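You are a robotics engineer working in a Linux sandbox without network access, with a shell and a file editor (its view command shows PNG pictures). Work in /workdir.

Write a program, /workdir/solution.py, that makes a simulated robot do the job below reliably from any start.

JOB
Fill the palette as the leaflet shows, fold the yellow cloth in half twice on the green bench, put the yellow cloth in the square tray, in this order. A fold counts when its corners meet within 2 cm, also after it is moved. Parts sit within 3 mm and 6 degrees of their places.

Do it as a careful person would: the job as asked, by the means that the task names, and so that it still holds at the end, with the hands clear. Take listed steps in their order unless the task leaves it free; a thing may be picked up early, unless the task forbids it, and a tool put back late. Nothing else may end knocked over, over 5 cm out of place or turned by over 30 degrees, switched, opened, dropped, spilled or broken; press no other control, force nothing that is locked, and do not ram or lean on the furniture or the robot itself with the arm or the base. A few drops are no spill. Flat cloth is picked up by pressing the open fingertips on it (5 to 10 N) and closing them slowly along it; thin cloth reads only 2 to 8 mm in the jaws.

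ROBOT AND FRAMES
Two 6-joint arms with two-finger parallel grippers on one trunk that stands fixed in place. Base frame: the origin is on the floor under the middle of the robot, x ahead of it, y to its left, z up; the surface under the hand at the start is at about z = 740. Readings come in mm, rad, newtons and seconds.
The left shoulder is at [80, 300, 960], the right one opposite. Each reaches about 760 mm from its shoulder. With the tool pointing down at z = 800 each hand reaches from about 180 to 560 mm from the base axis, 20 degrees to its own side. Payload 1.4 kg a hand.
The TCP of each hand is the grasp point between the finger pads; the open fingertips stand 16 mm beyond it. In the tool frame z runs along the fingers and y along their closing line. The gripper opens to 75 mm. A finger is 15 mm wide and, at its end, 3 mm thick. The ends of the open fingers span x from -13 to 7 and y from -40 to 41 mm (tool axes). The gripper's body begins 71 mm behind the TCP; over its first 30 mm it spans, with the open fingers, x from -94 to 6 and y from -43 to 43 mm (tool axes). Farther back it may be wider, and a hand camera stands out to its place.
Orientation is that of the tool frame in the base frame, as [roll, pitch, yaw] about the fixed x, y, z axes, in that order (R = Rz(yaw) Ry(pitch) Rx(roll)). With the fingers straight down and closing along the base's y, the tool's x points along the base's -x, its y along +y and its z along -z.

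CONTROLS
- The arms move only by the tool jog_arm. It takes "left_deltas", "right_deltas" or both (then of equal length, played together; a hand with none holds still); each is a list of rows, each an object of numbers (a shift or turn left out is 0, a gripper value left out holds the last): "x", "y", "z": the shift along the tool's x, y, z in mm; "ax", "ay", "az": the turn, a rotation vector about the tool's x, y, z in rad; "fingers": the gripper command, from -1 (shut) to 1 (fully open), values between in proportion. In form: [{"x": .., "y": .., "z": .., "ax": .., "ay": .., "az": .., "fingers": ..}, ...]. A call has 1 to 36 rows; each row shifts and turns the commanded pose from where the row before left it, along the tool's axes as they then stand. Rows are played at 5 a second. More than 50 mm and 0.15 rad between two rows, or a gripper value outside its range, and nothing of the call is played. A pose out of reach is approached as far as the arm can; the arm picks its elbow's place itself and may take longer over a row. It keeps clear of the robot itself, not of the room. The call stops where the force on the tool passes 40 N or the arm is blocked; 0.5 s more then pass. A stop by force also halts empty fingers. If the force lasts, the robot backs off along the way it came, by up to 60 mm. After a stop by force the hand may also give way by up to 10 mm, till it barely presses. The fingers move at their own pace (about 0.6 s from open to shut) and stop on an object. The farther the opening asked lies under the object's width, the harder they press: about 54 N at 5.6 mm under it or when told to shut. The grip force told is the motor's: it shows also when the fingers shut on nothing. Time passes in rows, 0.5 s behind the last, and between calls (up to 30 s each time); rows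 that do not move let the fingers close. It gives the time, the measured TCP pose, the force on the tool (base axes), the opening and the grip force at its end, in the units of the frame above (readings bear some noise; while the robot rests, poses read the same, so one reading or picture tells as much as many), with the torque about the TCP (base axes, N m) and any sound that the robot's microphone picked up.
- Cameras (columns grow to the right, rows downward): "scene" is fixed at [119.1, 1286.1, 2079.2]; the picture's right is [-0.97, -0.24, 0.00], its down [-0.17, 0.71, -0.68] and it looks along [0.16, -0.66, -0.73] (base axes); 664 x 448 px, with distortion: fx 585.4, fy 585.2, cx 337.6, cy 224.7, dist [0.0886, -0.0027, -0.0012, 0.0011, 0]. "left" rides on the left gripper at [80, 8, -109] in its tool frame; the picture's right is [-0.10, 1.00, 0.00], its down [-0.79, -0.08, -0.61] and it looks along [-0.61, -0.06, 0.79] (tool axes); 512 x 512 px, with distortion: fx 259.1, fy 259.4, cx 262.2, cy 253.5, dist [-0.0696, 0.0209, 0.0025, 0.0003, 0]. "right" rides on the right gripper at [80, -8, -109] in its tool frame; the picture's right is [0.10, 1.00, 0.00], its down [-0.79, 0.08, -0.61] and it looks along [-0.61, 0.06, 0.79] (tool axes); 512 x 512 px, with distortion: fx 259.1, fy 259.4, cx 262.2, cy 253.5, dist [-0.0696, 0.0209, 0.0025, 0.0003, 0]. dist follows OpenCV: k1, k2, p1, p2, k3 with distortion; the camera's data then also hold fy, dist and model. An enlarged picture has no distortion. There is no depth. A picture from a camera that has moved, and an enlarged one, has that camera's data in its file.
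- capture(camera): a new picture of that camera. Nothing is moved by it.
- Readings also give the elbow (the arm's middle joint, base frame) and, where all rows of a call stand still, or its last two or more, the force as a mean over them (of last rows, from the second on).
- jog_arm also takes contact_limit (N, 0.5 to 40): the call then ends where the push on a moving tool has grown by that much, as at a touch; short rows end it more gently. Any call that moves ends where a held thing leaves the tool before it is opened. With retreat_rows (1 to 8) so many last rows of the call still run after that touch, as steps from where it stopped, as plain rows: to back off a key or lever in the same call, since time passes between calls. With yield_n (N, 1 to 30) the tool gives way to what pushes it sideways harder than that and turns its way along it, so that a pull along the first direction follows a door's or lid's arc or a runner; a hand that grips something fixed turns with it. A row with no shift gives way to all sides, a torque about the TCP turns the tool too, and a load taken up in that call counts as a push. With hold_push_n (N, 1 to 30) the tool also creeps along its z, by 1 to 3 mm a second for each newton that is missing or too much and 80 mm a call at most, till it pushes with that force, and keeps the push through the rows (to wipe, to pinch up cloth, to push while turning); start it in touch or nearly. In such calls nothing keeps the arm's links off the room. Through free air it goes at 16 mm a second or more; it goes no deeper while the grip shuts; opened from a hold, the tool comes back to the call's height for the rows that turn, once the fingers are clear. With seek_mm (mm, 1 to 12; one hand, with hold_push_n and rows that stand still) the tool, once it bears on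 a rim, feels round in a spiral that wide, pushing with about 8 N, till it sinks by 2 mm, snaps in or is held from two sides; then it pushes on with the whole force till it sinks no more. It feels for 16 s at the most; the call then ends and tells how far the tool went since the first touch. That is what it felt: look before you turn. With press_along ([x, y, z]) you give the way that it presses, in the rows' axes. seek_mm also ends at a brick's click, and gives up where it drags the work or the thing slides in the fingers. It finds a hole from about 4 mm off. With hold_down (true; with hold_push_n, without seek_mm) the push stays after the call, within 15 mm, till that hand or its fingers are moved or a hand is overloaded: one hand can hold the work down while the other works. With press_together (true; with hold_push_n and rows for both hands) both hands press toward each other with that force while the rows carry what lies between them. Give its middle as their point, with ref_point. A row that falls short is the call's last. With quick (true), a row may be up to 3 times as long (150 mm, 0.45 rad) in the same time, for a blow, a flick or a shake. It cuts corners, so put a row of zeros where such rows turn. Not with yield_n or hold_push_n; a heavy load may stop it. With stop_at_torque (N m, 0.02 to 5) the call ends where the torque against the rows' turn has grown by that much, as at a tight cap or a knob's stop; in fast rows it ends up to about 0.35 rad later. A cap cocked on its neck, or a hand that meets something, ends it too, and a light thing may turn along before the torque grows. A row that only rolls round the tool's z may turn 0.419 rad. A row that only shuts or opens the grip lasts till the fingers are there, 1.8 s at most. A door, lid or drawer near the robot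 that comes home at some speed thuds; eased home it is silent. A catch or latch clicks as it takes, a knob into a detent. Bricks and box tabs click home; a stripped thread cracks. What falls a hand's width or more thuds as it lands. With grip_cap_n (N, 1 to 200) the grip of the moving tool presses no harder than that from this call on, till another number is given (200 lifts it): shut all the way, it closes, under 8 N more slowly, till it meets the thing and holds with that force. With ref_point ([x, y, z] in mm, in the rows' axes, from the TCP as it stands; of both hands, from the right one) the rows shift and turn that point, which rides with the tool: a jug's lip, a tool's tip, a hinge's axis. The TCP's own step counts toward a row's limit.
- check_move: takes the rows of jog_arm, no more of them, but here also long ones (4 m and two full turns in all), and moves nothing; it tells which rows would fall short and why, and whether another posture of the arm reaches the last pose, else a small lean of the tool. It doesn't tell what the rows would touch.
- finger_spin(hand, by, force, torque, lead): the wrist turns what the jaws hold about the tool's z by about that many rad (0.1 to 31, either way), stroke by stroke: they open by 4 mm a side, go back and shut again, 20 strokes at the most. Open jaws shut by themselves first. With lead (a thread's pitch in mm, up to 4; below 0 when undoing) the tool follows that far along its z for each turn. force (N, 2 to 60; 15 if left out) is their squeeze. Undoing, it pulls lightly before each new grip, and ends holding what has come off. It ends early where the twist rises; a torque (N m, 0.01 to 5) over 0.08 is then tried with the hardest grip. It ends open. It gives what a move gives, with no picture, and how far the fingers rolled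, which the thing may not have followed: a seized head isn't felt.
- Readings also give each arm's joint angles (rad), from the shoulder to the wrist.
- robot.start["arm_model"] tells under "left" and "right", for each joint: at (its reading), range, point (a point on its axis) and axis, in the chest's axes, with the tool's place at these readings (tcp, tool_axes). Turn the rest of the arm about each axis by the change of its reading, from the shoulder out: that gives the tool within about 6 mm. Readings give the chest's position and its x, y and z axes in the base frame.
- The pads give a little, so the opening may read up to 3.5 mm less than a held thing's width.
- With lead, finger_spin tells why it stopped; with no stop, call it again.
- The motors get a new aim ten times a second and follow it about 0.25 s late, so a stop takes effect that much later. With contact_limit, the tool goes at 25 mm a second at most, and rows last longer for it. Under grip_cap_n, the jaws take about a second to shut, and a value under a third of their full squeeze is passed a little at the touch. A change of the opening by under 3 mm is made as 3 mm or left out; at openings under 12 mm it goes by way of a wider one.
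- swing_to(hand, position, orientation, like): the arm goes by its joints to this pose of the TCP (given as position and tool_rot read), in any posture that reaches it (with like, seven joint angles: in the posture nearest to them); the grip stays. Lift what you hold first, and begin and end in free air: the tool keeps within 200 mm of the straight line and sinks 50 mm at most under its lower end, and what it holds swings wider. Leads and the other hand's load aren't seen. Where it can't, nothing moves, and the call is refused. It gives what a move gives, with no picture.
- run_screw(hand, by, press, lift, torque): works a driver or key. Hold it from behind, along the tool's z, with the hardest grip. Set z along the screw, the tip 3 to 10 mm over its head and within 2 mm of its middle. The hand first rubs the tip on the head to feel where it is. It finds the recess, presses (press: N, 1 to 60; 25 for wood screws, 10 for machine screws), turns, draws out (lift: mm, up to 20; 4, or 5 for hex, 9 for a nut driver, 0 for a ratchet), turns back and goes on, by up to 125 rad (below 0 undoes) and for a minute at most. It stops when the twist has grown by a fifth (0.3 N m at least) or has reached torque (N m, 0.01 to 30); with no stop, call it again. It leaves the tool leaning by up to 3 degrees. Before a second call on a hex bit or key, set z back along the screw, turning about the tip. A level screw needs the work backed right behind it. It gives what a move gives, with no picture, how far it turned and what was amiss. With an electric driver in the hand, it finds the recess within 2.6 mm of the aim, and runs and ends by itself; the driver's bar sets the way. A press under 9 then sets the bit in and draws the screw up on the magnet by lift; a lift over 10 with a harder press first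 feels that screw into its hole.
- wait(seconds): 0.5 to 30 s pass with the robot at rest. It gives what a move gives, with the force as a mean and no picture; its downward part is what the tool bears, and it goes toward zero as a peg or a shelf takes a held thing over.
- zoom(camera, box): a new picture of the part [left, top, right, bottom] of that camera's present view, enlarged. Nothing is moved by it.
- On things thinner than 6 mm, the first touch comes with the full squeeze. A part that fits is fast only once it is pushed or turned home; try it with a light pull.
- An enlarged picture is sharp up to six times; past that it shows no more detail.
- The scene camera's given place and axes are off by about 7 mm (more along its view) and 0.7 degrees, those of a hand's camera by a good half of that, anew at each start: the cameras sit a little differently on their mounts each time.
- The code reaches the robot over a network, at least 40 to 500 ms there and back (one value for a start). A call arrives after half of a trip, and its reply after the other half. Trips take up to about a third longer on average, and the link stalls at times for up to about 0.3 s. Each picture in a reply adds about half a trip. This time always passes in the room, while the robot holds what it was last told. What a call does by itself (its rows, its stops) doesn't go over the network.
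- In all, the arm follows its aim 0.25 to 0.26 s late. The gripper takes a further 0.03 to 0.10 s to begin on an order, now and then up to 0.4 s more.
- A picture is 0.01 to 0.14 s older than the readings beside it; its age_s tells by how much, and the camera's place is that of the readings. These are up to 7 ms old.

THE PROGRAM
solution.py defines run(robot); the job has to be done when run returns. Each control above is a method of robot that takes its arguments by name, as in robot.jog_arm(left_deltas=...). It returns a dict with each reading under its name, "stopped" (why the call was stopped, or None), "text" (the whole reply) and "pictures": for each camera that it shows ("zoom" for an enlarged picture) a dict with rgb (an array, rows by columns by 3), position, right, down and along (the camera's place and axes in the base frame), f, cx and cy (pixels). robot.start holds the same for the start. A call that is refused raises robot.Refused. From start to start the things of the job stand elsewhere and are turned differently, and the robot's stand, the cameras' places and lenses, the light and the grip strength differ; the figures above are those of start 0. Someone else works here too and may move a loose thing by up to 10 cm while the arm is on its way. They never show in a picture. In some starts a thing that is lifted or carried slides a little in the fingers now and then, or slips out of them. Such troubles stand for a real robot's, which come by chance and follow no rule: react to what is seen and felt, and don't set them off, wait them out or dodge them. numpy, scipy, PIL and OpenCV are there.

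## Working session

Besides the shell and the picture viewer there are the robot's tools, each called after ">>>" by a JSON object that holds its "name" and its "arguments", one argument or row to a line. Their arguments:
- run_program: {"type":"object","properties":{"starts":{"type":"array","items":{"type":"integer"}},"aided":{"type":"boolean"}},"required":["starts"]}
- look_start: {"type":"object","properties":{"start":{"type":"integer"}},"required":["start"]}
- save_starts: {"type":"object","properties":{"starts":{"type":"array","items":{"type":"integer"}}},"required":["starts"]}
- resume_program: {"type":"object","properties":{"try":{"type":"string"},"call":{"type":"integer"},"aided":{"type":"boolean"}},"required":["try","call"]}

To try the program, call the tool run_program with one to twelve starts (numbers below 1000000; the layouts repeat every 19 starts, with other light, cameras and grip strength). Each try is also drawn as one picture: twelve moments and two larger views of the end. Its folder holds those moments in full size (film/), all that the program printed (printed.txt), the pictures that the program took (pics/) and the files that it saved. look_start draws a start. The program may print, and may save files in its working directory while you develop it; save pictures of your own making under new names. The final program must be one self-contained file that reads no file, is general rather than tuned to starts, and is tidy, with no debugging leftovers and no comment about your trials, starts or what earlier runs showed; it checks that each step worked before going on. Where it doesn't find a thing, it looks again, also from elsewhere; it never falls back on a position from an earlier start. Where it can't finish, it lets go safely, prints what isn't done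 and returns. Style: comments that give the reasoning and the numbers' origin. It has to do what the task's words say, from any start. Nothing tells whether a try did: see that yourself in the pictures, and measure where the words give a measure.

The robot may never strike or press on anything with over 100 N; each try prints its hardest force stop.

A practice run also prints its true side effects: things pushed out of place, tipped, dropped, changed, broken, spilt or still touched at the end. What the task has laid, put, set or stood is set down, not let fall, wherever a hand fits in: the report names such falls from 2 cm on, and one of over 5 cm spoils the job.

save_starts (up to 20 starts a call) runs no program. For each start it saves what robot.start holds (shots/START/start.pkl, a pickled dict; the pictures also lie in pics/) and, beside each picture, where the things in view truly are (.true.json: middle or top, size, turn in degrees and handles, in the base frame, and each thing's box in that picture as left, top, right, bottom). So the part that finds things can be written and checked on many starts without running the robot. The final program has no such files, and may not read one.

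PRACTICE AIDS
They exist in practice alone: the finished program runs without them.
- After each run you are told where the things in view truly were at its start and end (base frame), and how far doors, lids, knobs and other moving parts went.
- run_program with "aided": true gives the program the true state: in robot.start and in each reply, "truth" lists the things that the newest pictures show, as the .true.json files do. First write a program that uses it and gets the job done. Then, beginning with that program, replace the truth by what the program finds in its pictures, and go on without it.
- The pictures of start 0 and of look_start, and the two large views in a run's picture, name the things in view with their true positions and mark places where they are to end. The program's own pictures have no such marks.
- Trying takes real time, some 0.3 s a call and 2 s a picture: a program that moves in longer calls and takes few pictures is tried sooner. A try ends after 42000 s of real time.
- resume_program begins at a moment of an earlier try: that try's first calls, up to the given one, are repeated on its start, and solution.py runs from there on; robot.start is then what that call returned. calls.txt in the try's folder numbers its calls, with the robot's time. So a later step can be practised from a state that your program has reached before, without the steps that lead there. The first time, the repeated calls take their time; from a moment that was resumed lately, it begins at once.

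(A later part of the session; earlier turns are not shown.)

```bash
cd /workdir; cat src/45_fill.py; cat exp/t7.py; cat exp/fake.py; cat dry.sh
```

```text
# ------------------------------------------------------------------ filling the palette

GRIP_DEPTH = 8.0    # of the fingertips under a pan's top; a seated pan stands 10 mm proud
CARRY = BENCH + 58  # with the fingertips this high, a held pan just clears the others
SLOPE = 0.14        # of a pan as it enters its well: its low corner lies 3.6 mm or more under the others
ROLL = 1.1          # turned this far, a pan topples onto its next face (from 0.97 rad on)


def finger_points(opening):
    """Points on the last 26 mm of both fingers, in tool axes (see FINGER)."""
    return np.array([[x, side * (opening / 2 + y), 16 - back] for side in (-1, 1) for back in (0, 8, 16, 26)
                     for x in np.linspace(-4 - 0.8 * back, 6, 4) for y in (0, 2.5 + 0.15 * back)])


def nearest_twin(T, to):
    """Of the poses in which a pan looks the same, or its bare shell does, the nearest to another."""
    twins = [T @ pose(MIDDLE, turn) @ pose(-MIDDLE) for turn in (np.eye(3), rot_z(np.pi), rot_x(np.pi), rot_y(np.pi))]
    return max(twins, key=lambda twin: np.trace(twin[:3, :3].T @ to[:3, :3]))


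def sits(T, seat_pose):
    """Whether a pan is in its place: the job allows 3 mm and 6 degrees."""
    miss = inverse(seat_pose) @ nearest_twin(T, seat_pose)
    return T[2, 2] > 0 and norm(miss[:3, 3]) < 3 and norm(rot_vector(miss[:3, :3])) < 5 * DEG


class Filler:
    """Brings the pans into their wells with the left hand."""

    def __init__(self, rig, palette):
        self.rig, self.arm, self.palette = rig, rig.left, palette
        self.bench, self.seated, self.loose = None, [], []
        self.held = None    # the held pan's pose in the tool's frame
        self.origin = None  # where it was taken from
        self.uncovered = 0  # how often the cloth was moved

    # ---- planning

    def gap(self, T, opening, own):
        """How far the fingers are from the other pans and the cloth at a pose; 0 where the hand can't go."""
        fingers = apply(T, finger_points(opening))
        local = apply(inverse(self.palette), fingers)
        floor = np.where(within(local[:, 0], local[:, 1], PALETTE_HALF), PALETTE_TOP - 2.5, BENCH + 1.5)
        if np.any(fingers[:, 2] < floor) or not self.bench.allows(self.arm, T, opening=opening):
            return 0.0
        others = [pan for pan in self.loose if pan is not own] + [Pan(seat(self.palette, colour)) for colour in self.seated]
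        to_cloth = self.bench.grid.sample(self.bench.to_cloth, fingers[fingers[:, 2] < BENCH + 25]).min(initial=20)
        return min([to_cloth] + [pan.gap(fingers) for pan in others if norm(pan.middle - T[:3, 3]) < 90])

    def grips(self, pan, for_well):
        """Ways to pinch a pan by two opposite faces: (cost, the tool's pose in the pan's frame, the axis pinched)."""
        for lean in np.arange(-0.35, 0.36, 0.05) if for_well else np.arange(-1.1, 1.11, 0.05):
            # A leant fingertip reaches deeper with one of its corners, which lie 5 mm off its middle.
            depth = GRIP_DEPTH - 5 * abs(np.sin(lean)) * for_well if pan.upright else min(PAN[pan.standing] / 2, 13)
            tips = pan.middle + pan.up * (PAN[pan.standing] / 2 - depth)
            for axis in {0, 1, 2} - {pan.standing}:
                for across in (pan.pose[:3, axis], -pan.pose[:3, axis]):
                    T = on_tips(tips, np.column_stack([np.cross(pan.up, across), across, -pan.up]) @ rot_y(lean))
                    gap = self.gap(T, PAN[axis] + 10, pan)
                    if gap > 1 and self.arm.slack(shifted(T, pan.up * 30)) > 0.03:
                        yield abs(lean) + self.strain(T, gap), inverse(pan.pose) @ T, axis

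    def strain(self, T, gap):
        return 0.1 * max(0, 6 - gap) + 2 * max(0, 0.2 - self.arm.slack(T))

    def best_move(self, pan, goals, for_well):
        """The cheapest (grip, axis, goal) that takes a pan to one of goals(axis), or None."""
        moves = []
        for cost, grip, axis in self.grips(pan, for_well):
            for extra, goal in goals(axis):
                gap = min(self.gap(goal @ grip, PAN[axis] + more, pan) for more in (0, 5))
                if gap > 1.5 and self.arm.slack(shifted(goal @ grip, UP * 25)) > 0.03:
                    moves.append((cost + extra + self.strain(goal @ grip, gap), grip, axis, goal))
        return min(moves, key=lambda move: move[0])[1:] if moves else None

    def free_spot(self, pan):
        """A bare place on the bench where the arm can take a pan from all sides."""
        points = self.bench.grid.points(BENCH)
        room = depth_inside(self.bench.bare, self.bench.grid.cell)
        for other in self.loose:
            if other is not pan:
                room = np.minimum(room, norm(points - other.middle) - 20)
        score = np.minimum(room, 70) - 0.3 * np.abs(norm(points[..., :2] - self.arm.base[:2]) - 350) - 0.02 * norm(points - pan.middle)
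        score[(points[..., 0] < 270) | (points[..., 1] < 120)] = -np.inf
        return points[np.unravel_index(score.argmax(), score.shape)]

    def resting_goals(self, pan, axis, spot):
        """Poses to set a pan down at a spot: as it lies, or, better, rolled toward having its paint up."""
        across = pan.pose[:3, axis]
        levelled = np.column_stack([across, np.cross(pan.up, across), pan.up]).T @ pan.pose[:3, :3]
        # Let go on one of its edges, a pan that is rolled by half a radian still drops back flat.
        turns = [(3.0 * (not pan.upright) + 2 * abs(roll), rot_x(roll) @ levelled) for roll in (0, 0.25, -0.25, 0.5, -0.5)]
        if not pan.upright and axis != 2:
            turns += [(0.0, rot_x(roll) @ levelled) for roll in (ROLL, -ROLL) if (rot_x(roll) @ levelled)[2, 2] > levelled[2, 2] + 0.4]
        # With the jaws closing toward the shoulder, the wrist is free to lean far to either side.
        for cost, R in turns:
            for yaw in heading(spot - self.arm.base) + np.array([0, np.pi]):
                T = pose(spot, rot_z(yaw) @ R) @ pose(-MIDDLE)
                yield cost, shifted(T, UP * (BENCH + 0.5 - apply(T, box_points(PAN))[:, 2].min()))

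    # ---- looking

    def sight(self, expected, painted=True, span=75):
        """The pose of a pan that lies about as expected, or None."""
        view = self.rig.look(self.arm, expected[:3, 3], span)
        T = follow_paint(view, expected) if painted else None
        if T is None:
            middle = apply(expected, MIDDLE)
            others = [pan for pan in self.loose if norm(pan.middle - middle) > 14]
            pans = pans_in(view, expected[:3, 3], 14) or [white_shell(view, middle, others) if expected[2, 2] < 0.75 else None]
            T = pans[0].pose if pans[0] else None
        return None if T is None else nearest_twin(T, expected)

    def sight_seat(self, colour, pan):
        """Where a picture from close above shows a colour's seat, with a pan hiding part of the palette."""
        filled = [WELL_COLOURS.index(each) for each in self.seated]
        view = self.rig.look(self.arm, seat(self.palette, colour)[:3, 3] + 30 * self.arm.pose[:3, 0], 210)
        hidden = view.silhouette(apply(inverse(view.pose) @ pan, box_points(PAN)), 6)
        # Seen with the hand turned another way, the palette may seem to lie a few mm off.
        for offset in ([0, 0, 0], [4, 0, 0], [-4, 0, 0], [0, 4, 0], [0, -4, 0]):
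            seen = fit_palette(view, self.palette @ pose(offset), filled, hidden)
            if seen is not None:
                self.palette = lying_flat(view.pose @ seen, PALETTE_TOP)
                return seat(view.pose @ seen, colour)
        raise Disturbed("the palette isn't where it was")

    def check_palette(self):
        """Finds the palette anew and notes which pans sit in it; gives those that lie on it otherwise."""
        rig, arm = self.rig, self.arm
        filled = [WELL_COLOURS.index(each) for each in self.seated]
        for distance, turn in ((260, 0.0), (340, 0.7), (400, -0.7)):
            hover(rig, self.bench, arm, self.palette[:3, 3], distance, turn)
            view = rig.look(arm)
            seen = search_palette(view, filled, self.palette)
            if seen is not None:
                break
        else:
            raise Disturbed("the palette is nowhere to be seen")
        self.palette = lying_flat(view.pose @ seen, PALETTE_TOP)
        hover(rig, self.bench, arm, apply(self.palette, WELLS.mean(0)), 250, 0.0)
        view = rig.look(arm)
        seen = fit_palette(view, self.palette, filled)
        palette, pans = self.palette if seen is None else view.pose @ seen, []
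        for x in (-60, 8, 70):
            for y in (28, -28):
                view = rig.look(arm, apply(palette, [x, y, 5]), 120)
                pans += [pan for pan in pans_in(view) if all(norm(pan.middle - other.middle) > 15 for other in pans)]
        homes = {colour: pan for colour in STEPS for pan in pans if pan.hue == hue_of(colour) and sits(pan.pose, seat(palette, colour))}
        self.seated = [colour for colour in STEPS if colour in homes]
        # An empty well looks like black paint that is nearer to the camera, behind which lies the well's middle.
        empty = lambda pan: pan.hue == "black" and norm(apply(palette, WELLS) - view.on_plane(view.project(pan.pose[:3, 3]), PALETTE_TOP)).min() < 6
        return [pan for pan in pans if pan not in homes.values() and not empty(pan)
                and within(*apply(inverse(palette), pan.middle)[:2], PALETTE_HALF)]

    def take_stock(self, on_palette):
        """Finds all loose pans; where some are missing, it looks from other sides and under the cloth."""
        for turn in (0.0, 0.9, -0.9):
            self.bench = survey(self.rig, self.palette)
            count = len(STEPS) - len(self.seated)
            self.loose = on_palette + loose_pans(self.rig, self.bench, count - len(on_palette), turn)
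            note('stock', len(self.loose), self.rig.robot.time, self.rig.robot.calls, *['\n   ' + s for s in pan_errs(self.loose)])  #dev
            if len(self.loose) >= count:
                return
            if turn > 0 or (turn == 0 and not self.uncovered):
                self.uncover()

    def uncover(self):
        """Moves the cloth; from the second time on it is lifted, since a dragged cloth may take a pan along."""
        self.uncovered += 1
        draw_cloth_aside(self.rig, self.bench, 20 if self.uncovered == 1 else 170)

    # ---- moving

    def travel(self, T, **options):
        self.rig.move(self.arm, above(self.arm, CARRY), above(self.arm, CARRY, T), T, **options)

    def pick(self, pan, grip, width):
        rig, arm, T = self.rig, self.arm, pan.pose
        self.travel(shifted(T @ grip, pan.up * 24), opening=width + (10 if pan.upright else 24))
        for _ in range(3):
            T = self.sight(T, pan.hue is not None)
            if T is None:
                raise Disturbed("a pan isn't where it was")
            # The picture tells the pan's place and heading better than its slope.
            T = pose(T[:3, 3], rot(pan.up * (rot_vector(T[:3, :3] @ pan.pose[:3, :3].T) @ pan.up)) @ pan.pose[:3, :3])
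            if norm((T @ grip)[:3, 3] + pan.up * 24 - arm.pose[:3, 3]) < 7:
                break
            rig.move(arm, shifted(T @ grip, pan.up * 24))
        rig.move(arm, shifted(T @ grip, pan.up * 14), opening=width + 10)
        rig.settle({arm: shifted(T @ grip, pan.up * 14)}, 1.2, 2)
        rig.move(arm, T @ grip, step=7)
        rig.settle({arm: T @ grip}, 1.0, 2)
        held = inverse(arm.pose) @ T
        rig.fingers([arm], 0)
        if abs(arm.width - width + 1.5) > 3.5:  # the pads give by about 1.5 mm
            raise Disturbed("the jaws didn't close on a pan")
        self.held, self.origin = held, T
        self.loose.remove(pan)
        rig.move(arm, shifted(arm.pose, pan.up * 12), step=12)

    def set_down(self, goal):
        rig, arm = self.rig, self.arm
        self.travel(shifted(goal, UP * 8) @ inverse(self.held))
        rig.move(arm, goal @ inverse(self.held), step=4)
        self.let_go(14)

    def let_go(self, more):
        self.held = None
        self.rig.fingers([self.arm], min(JAW, self.arm.width + 1.5 + more))
        self.rig.move(self.arm, above(self.arm, tips_of(self.arm.pose)[2] + 26, self.arm.pose), step=13)

    def insert(self, colour, goal):
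        """The joints' friction leaves 1 mm of error, more than a well's play. So the pan goes in corner
        first, 2.5 mm clear of the walls, slides against them and is set straight there."""
        rig, arm = self.rig, self.arm

        def tool(corner, slope, outward, height):
            pivot = at_height(corner * PAN[:2] / 2, -PAN[2])
            turn = rot(slope * np.array([-corner[1], corner[0], 0]))
            return goal @ pose(pivot + at_height(corner * outward, height), turn) @ pose(-pivot) @ inverse(self.held)

        for attempt in range(4):
            self.travel(shifted(goal, UP * (WELL_DEPTH + 13)) @ inverse(self.held))
            T = self.sight(arm.pose @ self.held, span=60)
            if T is None:
                raise Disturbed("the pan doesn't show in the fingers")
            self.held, goal = inverse(arm.pose) @ T, nearest_twin(self.sight_seat(colour, T), goal)
            leant = {tuple(corner): tool(corner, SLOPE, 2, 0) for corner in CORNERS}
            corners = [corner for corner, T in leant.items() if hand_is_clear(arm, T, BENCH, 0.0, arm.width)] or leant
            corner = np.array(sorted(corners, key=lambda corner: -arm.slack(leant[corner]))[attempt % len(corners)])
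            start = tool(corner, SLOPE, -2.5, WELL_DEPTH + 3)
            rig.move(arm, start, step=10)
            rig.settle({arm: start}, 0.9, 2)
            stages = [(SLOPE, -2.5, WELL_DEPTH - 4), (SLOPE, 2, WELL_DEPTH - 4.5), (SLOPE / 2, 2, WELL_DEPTH - 5.5), (0, 1.5, 0), (0, 0, -2.5)]
            rig.play({arm: [tool(corner, *stage) for stage in stages]}, step=2.5, loaded=True)
            # Fingertips that hold the pan low meet the palette first; the pan then drops the rest.
            short = (arm.pose @ self.held)[2, 3] - goal[2, 3]
            tips = apply(arm.pose, finger_points(arm.width))[:, 2].min() - (goal[2, 3] - PAN[2] + WELL_DEPTH)
            note('  down', corner, 'held', self.held[:3, 3], apply(inverse(goal), (arm.pose @ self.held)[:3, 3]), round(tips, 1), arm.force)  #dev
            if short < 4 or (tips < 1.5 and short < 6):
                break
        else:
            raise Disturbed("a pan doesn't go into its well")
        self.let_go(5)
        T = self.sight(goal)
        if T is None or not sits(T, self.sight_seat(colour, T)):
            raise Disturbed("a pan doesn't sit in its well")
        self.seated.append(colour)

    def recover(self):
        """Frees the hand: a pan that is still in it goes back to where it was."""
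        if self.held is not None and self.arm.width > 12:
            try:
                self.set_down(self.origin)
            except Disturbed:
                pass
        self.let_go(10)

    def slide_palette(self, y):
        """Pushes the palette lengthwise, with the flat sides of both fingers, till its middle is seen near a y."""
        rig, arm = self.rig, self.arm
        for _ in range(3):
            by = (y - self.palette[1, 3]) / self.palette[1, 0]
            if abs(by) < 12:
                return
            along = self.palette[:3, 0] * np.sign(by)
            T = eased(arm, on_tips(at_height(self.palette[:3, 3] - along * (PALETTE_HALF[0] + 5), BENCH + 7), hand_down(heading(-along))))
            self.travel(shifted(T, UP * 25 - along * 12), opening=JAW)
            rig.move(arm, shifted(T, -along * 12), shifted(T, along * abs(by)), step=6)
            rig.settle({arm: shifted(T, along * abs(by))}, 4, 2)
            rig.move(arm, shifted(arm.pose, -along * 18), shifted(arm.pose, UP * 50 - along * 18), step=12)
            self.check_palette()
            note('palette', round(y), self.palette[:3, 3], 'true', TRUTH['china palette']['centre'], TRUTH['china palette']['yaw'], len(self.seated))  #dev

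    # ---- the steps

    def shift(self, pan):
        """Sets a pan down where it is easy to reach, and turns its paint up if it can."""
        spot = self.free_spot(pan)
        if pan.upright and norm(pan.middle - spot) < 25:
            raise Disturbed("the hand can't get at a well")
        move = self.best_move(pan, lambda axis: self.resting_goals(pan, axis, spot), False)
        if move is None:
            if self.bench.grid.sample(self.bench.to_cloth, pan.middle[None])[0] < 45:
                self.uncover()
            raise Disturbed("the hand can't get at a pan")
        grip, axis, goal = move
        note('shift', pan.hue, pan.middle, 'to', spot, 'axis', axis, 'up', round(pan.pose[2, 2], 2), round(goal[2, 2], 2), 'lean', round(np.arccos(-(pan.pose @ grip)[2, 2] * .99999) / DEG), round(np.arccos(-(goal @ grip)[2, 2] * .99999) / DEG), 'call', self.rig.robot.calls)  #dev
        self.pick(pan, grip, PAN[axis])
        self.set_down(goal)
        self.loose += pans_at(self.rig, self.bench, spot + UP * 20, self.loose)

    def advance(self):
        """Puts the next pan into its well, or does what has to be done for that."""
        colour = next(colour for colour in STEPS if colour not in self.seated)
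        pans = sorted((pan for pan in self.loose if pan.hue == hue_of(colour)), key=lambda pan: -pan.shade)
        # Orange is about 1.1 times as bright as the rim beside it, brown 0.65 times.
        if colour == "orange" and len(pans) == 1 and pans[0].shade < 0.85 and "brown" not in self.seated:
            pans = []
        pans = pans or [pan for pan in self.loose if pan.hue is None]
        if not pans:
            raise Disturbed(f"the {colour} pan is missing")
        pan, goal = pans[0], seat(self.palette, colour)
        # Between the rows of wells the fingers have 26 mm, between neighbours in a row only 8.
        seats = lambda axis: [(0.3 * (axis == 0), goal @ pose(R=rot_z(turn))) for turn in (0, np.pi)]
        move = self.best_move(pan, seats, True) if pan.upright else None
        if move is None:
            return self.shift(pan)
        grip, axis, goal = move
        TAG[0] = colour; note('place', colour, pan.middle, 'axis', axis, 'lean', round(np.arccos(-grip[2, 2] * .99999) / DEG), 't', self.rig.robot.time, 'call', self.rig.robot.calls)  #dev
        self.pick(pan, grip, PAN[axis])
        self.insert(colour, goal)

    def fill(self):
        trouble = None
        for attempt in range(7):
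            try:
                if attempt:
                    self.recover()
                TAG[0] = 'stock'  #dev
                self.take_stock(self.check_palette() if self.bench else [])
                for _ in range(2 * len(STEPS)):
                    if len(self.seated) < len(STEPS):
                        self.advance()
                TAG[0] = 'check'  #dev
                self.check_palette()
                if len(self.seated) == len(STEPS):
                    return
                note('TROUBLE check', self.seated)  #dev
            except Disturbed as error:
                trouble = error
                note('TROUBLE', error, self.rig.robot.calls, len(LOG))  #dev
        raise GiveUp(str(trouble))
"kinematic dry run of plan v4 with hand-to-hand clearance: t5.py RUN:START[:y[:turn]] ..."
import sys,os,re; sys.path.insert(0,'/workdir/exp'); from fake import *
from scipy.spatial import cKDTree
import itertools
def surf(P,n=7):
    P=np.array(P,float); out=[]
    from scipy.spatial import ConvexHull
    for t in ConvexHull(P).simplices:
        a,b,c=P[t]; m=int(max(np.linalg.norm(a-b),np.linalg.norm(a-c),np.linalg.norm(c-b))/n)+2
        out+=[a+(b-a)*i/m+(c-a)*j/m for i in range(m+1) for j in range(m+1-i)]
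    return np.unique(np.round(np.array(out)/4)*4,axis=0)
box=lambda x,y,z:list(itertools.product(x,y,z))
for arg in sys.argv[1:]:
    run_,n,*rest=arg.split(':'); n=int(n)
    os.makedirs(f'/tmp/f/099_start{n}',exist_ok=True); os.chdir(f'/tmp/f/099_start{n}'); os.system('rm -f *')
    G={}; exec(compile(open('/workdir/solution.py').read(),'solution.py','exec'),G); globals().update({k:v for k,v in G.items() if k not in('G','n')})
    fk=Fake(n,G); rig,pal=setup(fk); fk.rig=rig; LIMIT[:]=[1e5,100,1e5]; Lf,R=rig.arms
    BODY=np.vstack([surf(box((-94,10),(-43,43),(-68,-101))),surf(box((-95,10),(-52,52),(-101,-170))),surf(box((10,100),(-30,30),(-92,-135))),surf(box((-95,5),(-45,45),(-170,-280)))]); FP=np.vstack([surf(f) for f in FINGER])
    worst={}
    def watch():
        P=[apply(a.true_of(fk.T[a.name]),np.vstack([BODY]+[(FP+[0,fk.w[a.name]/2,0])*[1,s,1] for s in (-1,1)])) for a in rig.arms]
        w=norm(apply(fk.T['left'],-WRIST_TO_TCP)-apply(fk.T['right'],-WRIST_TO_TCP))
        d=cKDTree(P[0]).query(P[1],distance_upper_bound=99)[0].min() if w<400 else 99
        if d<int(os.environ.get('SHOW',0)) and d<worst.get('gap',(99,))[0]-1 and os.environ.get('V'):
            dd,ii=cKDTree(P[0]).query(P[1]); j=dd.argmin(); print('     ',rig.robot.calls,round(d),[(tips_of(a.true_of(fk.T[a.name])).round(),apply(inverse(a.true_of(fk.T[a.name])),p).round()) for a,p in zip(rig.arms,(P[0][ii[j]],P[1][j]))])
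        for k,v in (('gap',d),('wrist',w),('x',min(p[p[:,2]<850,0].min(initial=999) for p in P))):
            if v<worst.get(k,(1e9,))[0]: worst[k]=(round(min(v,999)),rig.robot.calls)
    fk.watch=watch
    L=pickle.load(open(f'/workdir/runs/{run_}_start{n}/log.pkl','rb'))
    def mk(l):
        a=getattr(rig,l['cam']); r,w=a.read,a.width; a.read=l['read']; a.width=l['width']; v=View(l['pic'],a); a.read,a.width=r,w; return v
    txt=open(f'/workdir/runs/{run_}_start{n}/notes.txt').read(); ns=list(map(int,re.findall(r' log (\d+) t',txt))); TRUTH.update(L[ns[0]-1]['truth'])
    F=Folder(rig,pal); B=Bench([mk(l) for l in L[:6]],pal)
    def attempt(name,f):
        t=fk.t; worst.clear()
        try: f(); print('  ',name,'ok',round(fk.t-t),worst)
        except Exception as e:
            print('  ',name,repr(e),[(x.name,x.lineno) for x in traceback.extract_tb(e.__traceback__)][2:])
    G['survey']=lambda *a:B; st=G['slide_tray']
    def st2(r,b,t,g): o=fk.shut; fk.shut=6; st(r,b,t,g); fk.shut=o; G['find_tray']=lambda v:g
    G['slide_tray']=st2
    attempt('room',F.make_room); print(n,F.place,F.tray_home[:3,3],F.tray[:3,3],round(F.bench.near),round(B.right_end),B.far[np.searchsorted(B.grid.low[1]+np.arange(len(B.far))*3,[-450,-350,-250,-100,0,100])])
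    if rest: F.place[1]=float(rest[0])
    turn=float(rest[1]) if len(rest)>1 else 0
    F.cloth=Cloth([mk(l) for l in L[ns[0]-4:ns[0]]])
    def true(C): TRUTH['yellow cloth']=dict(TRUTH['yellow cloth'],own_corners=np.array(C).tolist())
    sq=lambda m,hx,hy,a=0:np.array([m+rot_z(a)@[x*hx,y*hy,0] for x,y in ((-1,-1),(1,-1),(1,1),(-1,1))])
    G['outermost']=lambda v,p,*a:p
    G['stacked_corners']=lambda v,c,o:np.array([c,c])
    fk.poly=sq(at_height([F.hem+77+float(os.environ.get('DX',-10)),F.place[1]],740),78,154,turn); true(fk.poly[[3,0,0,3]]); fk.shut=4; IDX[:]=[0,1,2,3]
    F.corners={Lf:fk.poly[3],R:fk.poly[0]}; mid=F.place-[70,0,0]; os.system('rm -f notes.txt')
    def views(c,o,leans):
        k=len(list(F.close_views(c,o,leans))); assert k==len(leans),k
    rig.move_both({a:[leaning(a,F.corners[a]+[30,-a.side*25,65],-a.side*1.57,0.03)] for a in rig.arms})
    attempt('pat',F.pat_border); attempt('check1',lambda:[views(F.corners[a],o,[0.2]) for a,o in ((Lf,NL),(R,NR))])
    G['DEV_SHAKE']=lambda:False
    attempt('open1',lambda:(see(F,mid),F.open_up()))
    attempt('fold2',lambda:(see(F,mid),second(F)))
    fk.poly=sq(at_height([F.hem+67,F.place[1]+72],740),78,82,turn); fk.shut=8; true(fk.poly[[3,3,3,3]]); mid=fk.poly.mean(0)
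    attempt('check2',lambda:views(fk.poly[3],NL,(0.32,0.05)))
    attempt('smooth',lambda:F.smooth(Lf,fk.poly[3],NL))
    attempt('open2',lambda:(see(F,mid),F.open_up()))
    G['DEV_SHAKE']=lambda:True
    attempt('shake',lambda:(see(F,mid),F.open_up()))
    attempt('tray',lambda:(see(F,mid),F.put_in_tray()))
    sys.stdout.flush(); os.system(r"grep -h PLOUGH notes.txt | sed 's/.*PLOUGH \(.\).*lean \([^[]*\).*/\1 \2/' | tr '\n' ' '; grep -h TROUB notes.txt; echo")
    fk.poly=sq(F.tray[:3,3],78,82,turn); mid=fk.poly.mean(0)
    attempt('intray',lambda:(see(F,mid),rig.move(R,parked(R)),views(fk.poly[3],NL,(0.2,-0.05))))
    attempt('out',lambda:(see(F,mid),F.open_up()))
    attempt('room',F.make_room); attempt('home',lambda:F.move_tray(F.tray_home,20,0.2))
"kinematic stand-in for the robot, with a drawn flat cloth; catches crashes and reach problems offline"
import sys,os,pickle,numpy as np,cv2
from scipy.spatial.transform import Rotation
class Refused(Exception): pass
class Fake:
    Refused=Refused
    def __init__(s,n,G):
        s.G=G; s.start=pickle.load(open(f'/workdir/shots/{n}/start.pkl','rb')); s.t=0; s.T={}; s.w={}; s.mount={}; s.poly=None; s.shut=2.0; s.rig=None
        for a in ('left','right'):
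            s.T[a]=G['pose'](s.start[a+'_position'],Rotation.from_euler('xyz',s.start[a+'_tool_rot']).as_matrix()); s.w[a]=75.
            s.mount[a]=G['inverse'](s.T[a])@G['camera_pose'](s.start['pictures'][a])
    def reply(s):
        r=dict(time=s.t,stopped=None,text='',pictures={})
        for a in s.T:
            r[a+'_position']=s.T[a][:3,3].round(1).tolist(); r[a+'_tool_rot']=Rotation.from_matrix(s.T[a][:3,:3]).as_euler('xyz').tolist(); r[a+'_gripper_width']=s.w[a]; r[a+'_ft_force']=[0,0,0]
        return r
    def wait(s,seconds): s.t+=seconds; return s.reply()
    def jog_arm(s,left_deltas=None,right_deltas=None,**k):
        G=s.G
        if left_deltas and right_deltas: assert len(left_deltas)==len(right_deltas)
        for i in range(len(left_deltas or right_deltas)):
            if i and getattr(s,'watch',None): s.watch()
            for a,r in [(a,rows[i]) for a,rows in (('left',left_deltas),('right',right_deltas)) if rows]:
                p=[r.get(c,0) for c in 'xyz']; v=[r.get('a'+c,0) for c in 'xyz']; q=3 if k.get('quick') else 1; assert np.linalg.norm(p)<=50*q and np.linalg.norm(v)<=.15*q
                s.T[a]=s.T[a]@G['pose'](p,G['rot'](v))
                if 'fingers' in r: s.w[a]=max(s.shut,(r['fingers']+1)/2*75)
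        s.t+=0.2*len(left_deltas or right_deltas)+.9; return s.reply()
    def capture(s,camera):
        G=s.G; p=dict(s.start['pictures'][camera]); 
        if camera!='scene':
            C=s.T[camera]@s.mount[camera]; p.update(position=C[:3,3],right=C[:3,0],down=C[:3,1],along=C[:3,2])
            arm=getattr(s.rig,camera); img=np.zeros((512,512,3),'u1'); img[:]=np.array([130,150,125])/arm.white_balance
            if s.poly is not None:
                P=np.vstack([np.linspace(a,b,30) for a,b in zip(s.poly,np.roll(s.poly,-1,0))]); loc=G['apply'](G['inverse'](arm.true_of(s.T[camera])@arm.mount),P)
                cv2.fillPoly(img,[arm.lens.pixels(loc).clip(-3000,3000).round().astype('i4')],[int(x) for x in (np.array([220,180,40])/arm.white_balance).clip(0,255)])
            p['rgb']=img
        s.t+=.3; return dict(pictures={camera:p},stopped=None,text='')
    def zoom(s,camera,box):
        p=s.capture(camera)['pictures'][camera]; return dict(pictures={'zoom':p},stopped=None,text='')
#!/bin/sh
# dry run of a resumed experiment, then the real build
cd /workdir; ./mk.sh exp/common.py exp/res2.py $1 >/dev/null; python3 exp/t6.py ${2:-6} | sed 's/np.float64//g' | cut -c1-150
```

```bash
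cd /workdir; cat src/60_clothsee.py; cat exp/names.py
```

```text
# ------------------------------------------------------------------ seeing the cloth

SIDE = 308.0           # of the square cloth, measured on pictures of it spread out
CLOTH_TOP = BENCH + 1.5


class Tip:
    """A point of the cloth's outline in one picture, as it would lie if it were flat on the bench."""

    def __init__(self, view, one, other):
        """`one` and `other` are the outline's points on its two sides, from the tip outward."""
        lines = []
        for side in (one[3:], other[3:]):
            middle = side.mean(0)
            along = np.linalg.svd(side - middle)[2][0]
            lines.append((middle, along * np.sign(along @ (side[-1] - side[0]))))
        (a, self.first), (b, self.second) = lines
        meet = a + self.first * np.linalg.lstsq(np.column_stack([self.first, -self.second]), b - a, rcond=None)[0][0]
        self.blunt = norm(meet - one[0])
        self.bent = max(np.std(np.cross(side - middle, along)[:, 2]) for side, (middle, along) in zip((one[3:], other[3:]), lines))
        self.point = meet if self.blunt < 3 else one[0]
        self.inward = unit(self.first + self.second)
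        self.angle = np.arccos(np.clip(self.first @ self.second, -1, 1))
        self.view = view
        # A real corner that lies flat is square, straight to 0.25 mm and sharp to 1.5 mm; the end of a fold is rounder.
        self.doubt = (abs(self.angle - np.pi / 2) / (35 * DEG) + max(0, self.bent - 0.25) / 0.5 + max(0, self.blunt - 1.5) / 1.5)


def tips_in(view, reach=22):
    """The pointed parts of the cloth's outline, each judged by `reach` mm on both sides."""
    yellow = cv2.morphologyEx(materials(view)[2].astype(np.uint8), cv2.MORPH_OPEN, np.ones((2, 2), np.uint8))
    clear = cv2.erode(view.clear_of_hand().astype(np.uint8), np.ones((5, 5), np.uint8), borderValue=0)
    tips = []
    for contour in cv2.findContours(yellow, cv2.RETR_EXTERNAL, cv2.CHAIN_APPROX_NONE)[0]:
        if cv2.contourArea(contour) < 1000:
            continue
        pixels = ndimage.gaussian_filter1d(contour[:, 0].astype(float), 1.0, axis=0, mode="wrap")
        points = view.on_plane(pixels, CLOTH_TOP)
        run = np.r_[0, np.cumsum(norm(np.diff(points, axis=0)))]
        steps = np.arange(0, run[-1], 1.0)
        free = np.interp(steps, run, sample(clear, pixels)) > 0.99
        points = np.column_stack([np.interp(steps, run, column) for column in points.T])
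        sense = np.sign(np.cross(points, np.roll(points, -1, axis=0))[:, 2].sum())
        turn = 0
        for span in (reach // 3, reach):
            back, ahead = points - np.roll(points, span, axis=0), np.roll(points, -span, axis=0) - points
            turn = turn + sense * np.arctan2(np.cross(back, ahead)[:, 2], (back * ahead).sum(1)) / 2
        peaks = (turn == ndimage.maximum_filter1d(turn, reach, mode="wrap")) & (turn > 45 * DEG)
        for index in np.flatnonzero(peaks & ndimage.minimum_filter1d(free, reach + 1, mode="wrap")):
            sides = [(index + way * np.arange(reach)) % len(points) for way in (-1, 1)]
            tips.append(Tip(view, *(points[side[free[side]]] for side in sides)))
    return tips


def crossing(sightings):
    """Where the rays (view, point on the bench) meet, and by how much they miss that place."""
    across = [np.eye(3) - np.outer(ray, ray) for ray in (unit(point - view.pose[:3, 3]) for view, point in sightings)]
    points = [point for _, point in sightings]
    lowest = 0.003 * np.outer(UP, UP)  # a lone ray ends on the bench
    meet = np.linalg.solve(sum(across) + lowest, sum(A @ point for A, point in zip(across, points)) + lowest @ points[0])
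    return meet, max(norm(A @ (meet - point)) for A, point in zip(across, points))


class Corner:
    """Where the rays to some tips meet, and how doubtful it is that a real corner lies flat there."""

    def __init__(self, tips):
        self.point, self.miss = crossing([(tip.view, tip.point) for tip in tips])
        self.height = self.point[2] - CLOTH_TOP
        self.inward = unit(sum(tip.inward for tip in tips))
        lone = len({tip.view.arm for tip in tips}) == 1
        self.doubt = np.median([tip.doubt for tip in tips]) + max(0, self.height - 6) / 15 + 0.7 * lone
        self.point[2] = BENCH


class End:
    """A place to take the cloth by: a `flat` corner, or else something pointed. Its merit tells how likely a corner is in it."""

    def __init__(self, point, inward, merit, flat=False, height=0.0):
        self.point, self.inward, self.merit, self.flat, self.height = point, inward, merit, flat, max(height, 0)


class Cloth:
    """The cloth as pictures from several places show it."""

    grid = Grid((100, -600), (800, 600), 2.0)

    def __init__(self, views):
        grid = self.grid
        yellow, other = np.zeros((2,) + grid.shape)
        for view in views:
            mask = ndimage.binary_fill_holes(materials(view)[2])
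            yellow += view.from_above(mask, grid, CLOTH_TOP)
            other += view.from_above(view.clear_of_hand(4) & ~mask, grid, CLOTH_TOP)
        self.mask = ndimage.binary_fill_holes(largest_part(ndimage.binary_opening(yellow > other + 0.4, iterations=2)))
        self.points = grid.points(BENCH)[self.mask]
        self.area = len(self.points) * grid.cell ** 2
        if self.area < 4000:
            raise Disturbed("the cloth is nowhere to be seen")
        self.middle = self.points.mean(0)
        self.whole = (yellow + other)[ndimage.binary_dilation(self.mask, iterations=2)].min() > 0.3
        to_cloth = depth_inside(~self.mask, grid.cell)
        tips = sorted((tip for view in views for tip in tips_in(view) if grid.sample(to_cloth, tip.point[None])[0] < 25), key=lambda tip: tip.doubt)
        self.corners = []
        while tips:
            same = [tips.pop(0)]
            for tip in sorted(tips, key=lambda tip: norm(tip.point - same[0].point)):
                joined = Corner(same + [tip])
                if all(tip.view is not each.view for each in same) and tip.inward @ same[0].inward > 0.6 and joined.miss < 5 and -12 < joined.height < 50:
                    same.append(tip)
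                    tips.remove(tip)
            if all(norm(Corner(same).point - corner.point) > 12 for corner in self.corners):
                self.corners.append(Corner(same))

    def frame(self):
        """The corners of the smallest rectangle round the cloth: near right, far right, far left, near left."""
        box = np.array([at_height(xy, BENCH) for xy in cv2.boxPoints(cv2.minAreaRect(self.points[:, :2].astype(np.float32)))])
        return np.array(sorted(box, key=lambda corner: heading(corner - box.mean(0))))

    def axes(self):
        """The directions of the frame's sides: to the left, and away from the robot."""
        frame = self.frame()
        way = unit(frame[2] + frame[3] - frame[0] - frame[1])
        return way, np.cross(way, UP)

    def lies_as(self, length, width):
        """Whether the outline fills a rectangle of about that size; the round of a fold adds some millimetres."""
        frame = self.frame()
        sides = np.sort(norm(frame[:2] - frame[1:3]))
        return np.abs(sides - [width + 5, length + 5]).max() < 25 and self.area > 0.8 * sides.prod()

    def corner_near(self, point, within):
        return min((corner for corner in self.corners if norm(corner.point - point) < within), key=lambda corner: corner.doubt, default=None)

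    def ends(self):
        """Flat corners, the narrow lobes that the corners of a heap roll up into, and what else is pointed."""
        grid, places, ends = self.grid, self.grid.points(BENCH), []
        # A disc of 30 mm radius that is moved about in the outline gets within 13 mm of a square corner.
        core = depth_inside(self.mask, grid.cell) > 30
        beyond = (depth_inside(~core, grid.cell) - 30) * self.mask
        labels, count = ndimage.label(beyond > 4)
        for cell in ndimage.maximum_position(beyond, labels, range(1, count + 1)):
            if beyond[cell] > 15 and core.any():
                point = places[cell]
                last = places[(labels == labels[cell]) & (beyond > beyond[cell] - 15)].mean(0)
                inward = unit(min(places[core], key=lambda place: norm(place - last)) - last)
                ends.append(End(last + inward * ((point - last) @ inward), inward, min(beyond[cell], 45) / 30))
        for corner in self.corners:
            wedge = corner.point + 55 * np.array([level(heading(corner.inward) + turn) for turn in (-0.5, 0, 0.5)])
            flat = corner.doubt < 2 and grid.sample(self.mask, wedge).min() > 0.5
            merit = np.interp(corner.doubt, [0.6, 2, 6], [1.5, 0.6, 0.2]) if flat else np.interp(corner.doubt, [2, 6], [0.5, 0.2])
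            rivals = [end for end in ends if norm(end.point - corner.point) < 35]
            if all(end.merit < merit for end in rivals):
                ends = [end for end in ends if end not in rivals] + [End(corner.point, corner.inward, merit, flat, corner.height)]
        return ends


def see_cloth(rig, middle):
    """Both hands look down on the cloth, on its near part and on its far part."""
    draw_back(rig)
    for _ in range(3):
        views = []
        for x in np.clip(middle[0] + np.array([-105, 10]), [255, 300], [400, 470]):
            places = {arm: np.array([x, np.clip(middle[1], -130, 130) + arm.side * 150, 1000]) for arm in rig.arms}
            rig.move_both({arm: [leaning(arm, place, 0.0)] for arm, place in places.items()}, opening=JAW)
            views += [rig.look(arm, middle, 470) for arm in rig.arms]
        cloth = Cloth(views)
        if cloth.whole and norm(cloth.middle - middle) < 110:
            break
        middle = cloth.middle
    return cloth


def yellow_near(view, point, reach):
    """The places level with a point, and within a reach of it, at which a picture shows the nearest piece of cloth."""
    grid, z = Grid(point - reach, point + reach, 0.6), max(point[2], CLOTH_TOP)
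    places = grid.points(z)
    distance = norm(places - point)
    yellow = ndimage.binary_opening(view.from_above(materials(view)[2], grid, z) > 0.5, iterations=2) & (distance < reach)
    labels, _ = ndimage.label(yellow)
    return places[yellow & (labels == labels.flat[np.where(yellow, distance, np.inf).argmin()])]


def outermost(view, point, outward, reach, band=np.inf):
    """The cloth's last point along a direction, near a point and within a band about the line through it; or None."""
    places = yellow_near(view, point, reach)
    places = places[abs((places - point) @ np.cross(UP, outward)) < band]
    if len(places) < 50:
        return None
    along = places @ outward
    last = places[along > along.max() - 0.7].mean(0)
    return last if norm(last - point) < reach - 4 else None


def rims_in(view, yellow):
    """Mask of the thin lines and sharp steps in the cloth; stains and shadows are softer or shorter."""
    bright = view.colour[..., :2].sum(2)
    bright = bright / np.sqrt(blur(bright, 6) + 20)  # grain grows with the root of the brightness
    x, y = np.mgrid[-9:10, -9:10]
    fine, soft = np.zeros((2,) + bright.shape)
    for angle in np.arange(12) * np.pi / 12:
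        for lines, width in ((fine, 1.2), (soft, 3.0)):
            across, along = (x * np.cos(angle) + y * np.sin(angle)) / width, (y * np.cos(angle) - x * np.sin(angle)) / 3.5
            bell = np.exp(-(across ** 2 + along ** 2) / 2)
            kernel = bell * (across ** 2 - (bell * across ** 2).sum() / bell.sum()) / bell.sum()
            np.maximum(lines, abs(cv2.filter2D(bright, -1, kernel)), out=lines)
    labels, _ = ndimage.label(fine > 2 * np.median(fine[yellow]) + 0.3 * ndimage.maximum_filter(soft, 5), np.ones((3, 3)))
    lengths = np.array([0] + [np.hypot(*[part.stop - part.start for part in box]) for box in ndimage.find_objects(labels)])
    return (lengths > 26)[labels]


def stacked_corners(view, corner, outward):
    """The corners that a close picture shows where several ought to meet, the top one first; None if no flat one lies on top.

    The top corner is the tip of the outermost wedge of cloth that no rim crosses. The others show in the outline.
    """
    tint = blur(view.colour[..., 0] - view.colour[..., 2], 0.8)  # the cloth tints the shadow beside it, but only faintly
    yellow = materials(view)[2] & (tint > 0.3 * ndimage.maximum_filter(tint, 9)) & (tint > 0.17 * ndimage.maximum_filter(tint, 45))
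    yellow = ndimage.binary_fill_holes(largest_part(ndimage.binary_opening(yellow, iterations=2)))
    if not yellow.any():
        return None
    grid, z = Grid(corner - 100, corner + 100, 0.5), CLOTH_TOP + 4
    places = grid.points(z)
    cloth, hidden = view.from_above(yellow, grid, z) > 0.5, view.from_above(view.clear_of_hand(4), grid, z) < 0.5
    smooth = cloth & (view.from_above(rims_in(view, yellow), grid, z) < 0.3)
    wedge = np.zeros((281, 281), np.float32)
    cv2.fillConvexPoly(wedge, np.int32([140.5 - cells * level(heading(outward) + turn)[:2] for cells, turn in ((0, 0), (124, -0.42), (124, 0.42))]), 1)
    fits = smooth & (cv2.filter2D((~smooth & ~hidden).astype(np.float32), -1, wedge) < 2.5)
    if not fits.any():
        return None
    columns, rows = max(cv2.findContours(cloth.astype(np.uint8), cv2.RETR_EXTERNAL, cv2.CHAIN_APPROX_NONE)[0], key=len)[:, 0].T
    outline, share = places[rows, columns], blur(cloth, 5)[rows, columns]
    seen = ~ndimage.binary_dilation(hidden, iterations=8)[rows, columns] & (norm(outline - corner) < 55)
    if not seen.any():
        return None
    # Cloth fills half of the ring round a point of a straight edge, a quarter of that round a corner.
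    sharp = seen & (share == ndimage.minimum_filter1d(share, 25, mode="wrap")) & (share < 0.36)
    top, last = (points[(points @ outward).argmax()] for points in (places[fits], outline[seen]))
    return np.vstack([top + outward * 1.5, last, outline[sharp]])
import sys,dis,builtins,types
src=open(sys.argv[1]).read(); code=compile(src,'x','exec'); stored=set(dir(builtins)); used={}
def walk(c,top):
    for i in dis.get_instructions(c):
        if i.opname in('STORE_NAME','STORE_GLOBAL'): stored.add(i.argval)
        if i.opname in('LOAD_GLOBAL','LOAD_NAME'): used.setdefault(i.argval,c.co_name)
    for k in c.co_consts:
        if isinstance(k,types.CodeType): walk(k,False)
walk(code,True); bad={n:f for n,f in used.items() if n not in stored}
print('UNDEFINED',bad) if bad else print('names ok')
```

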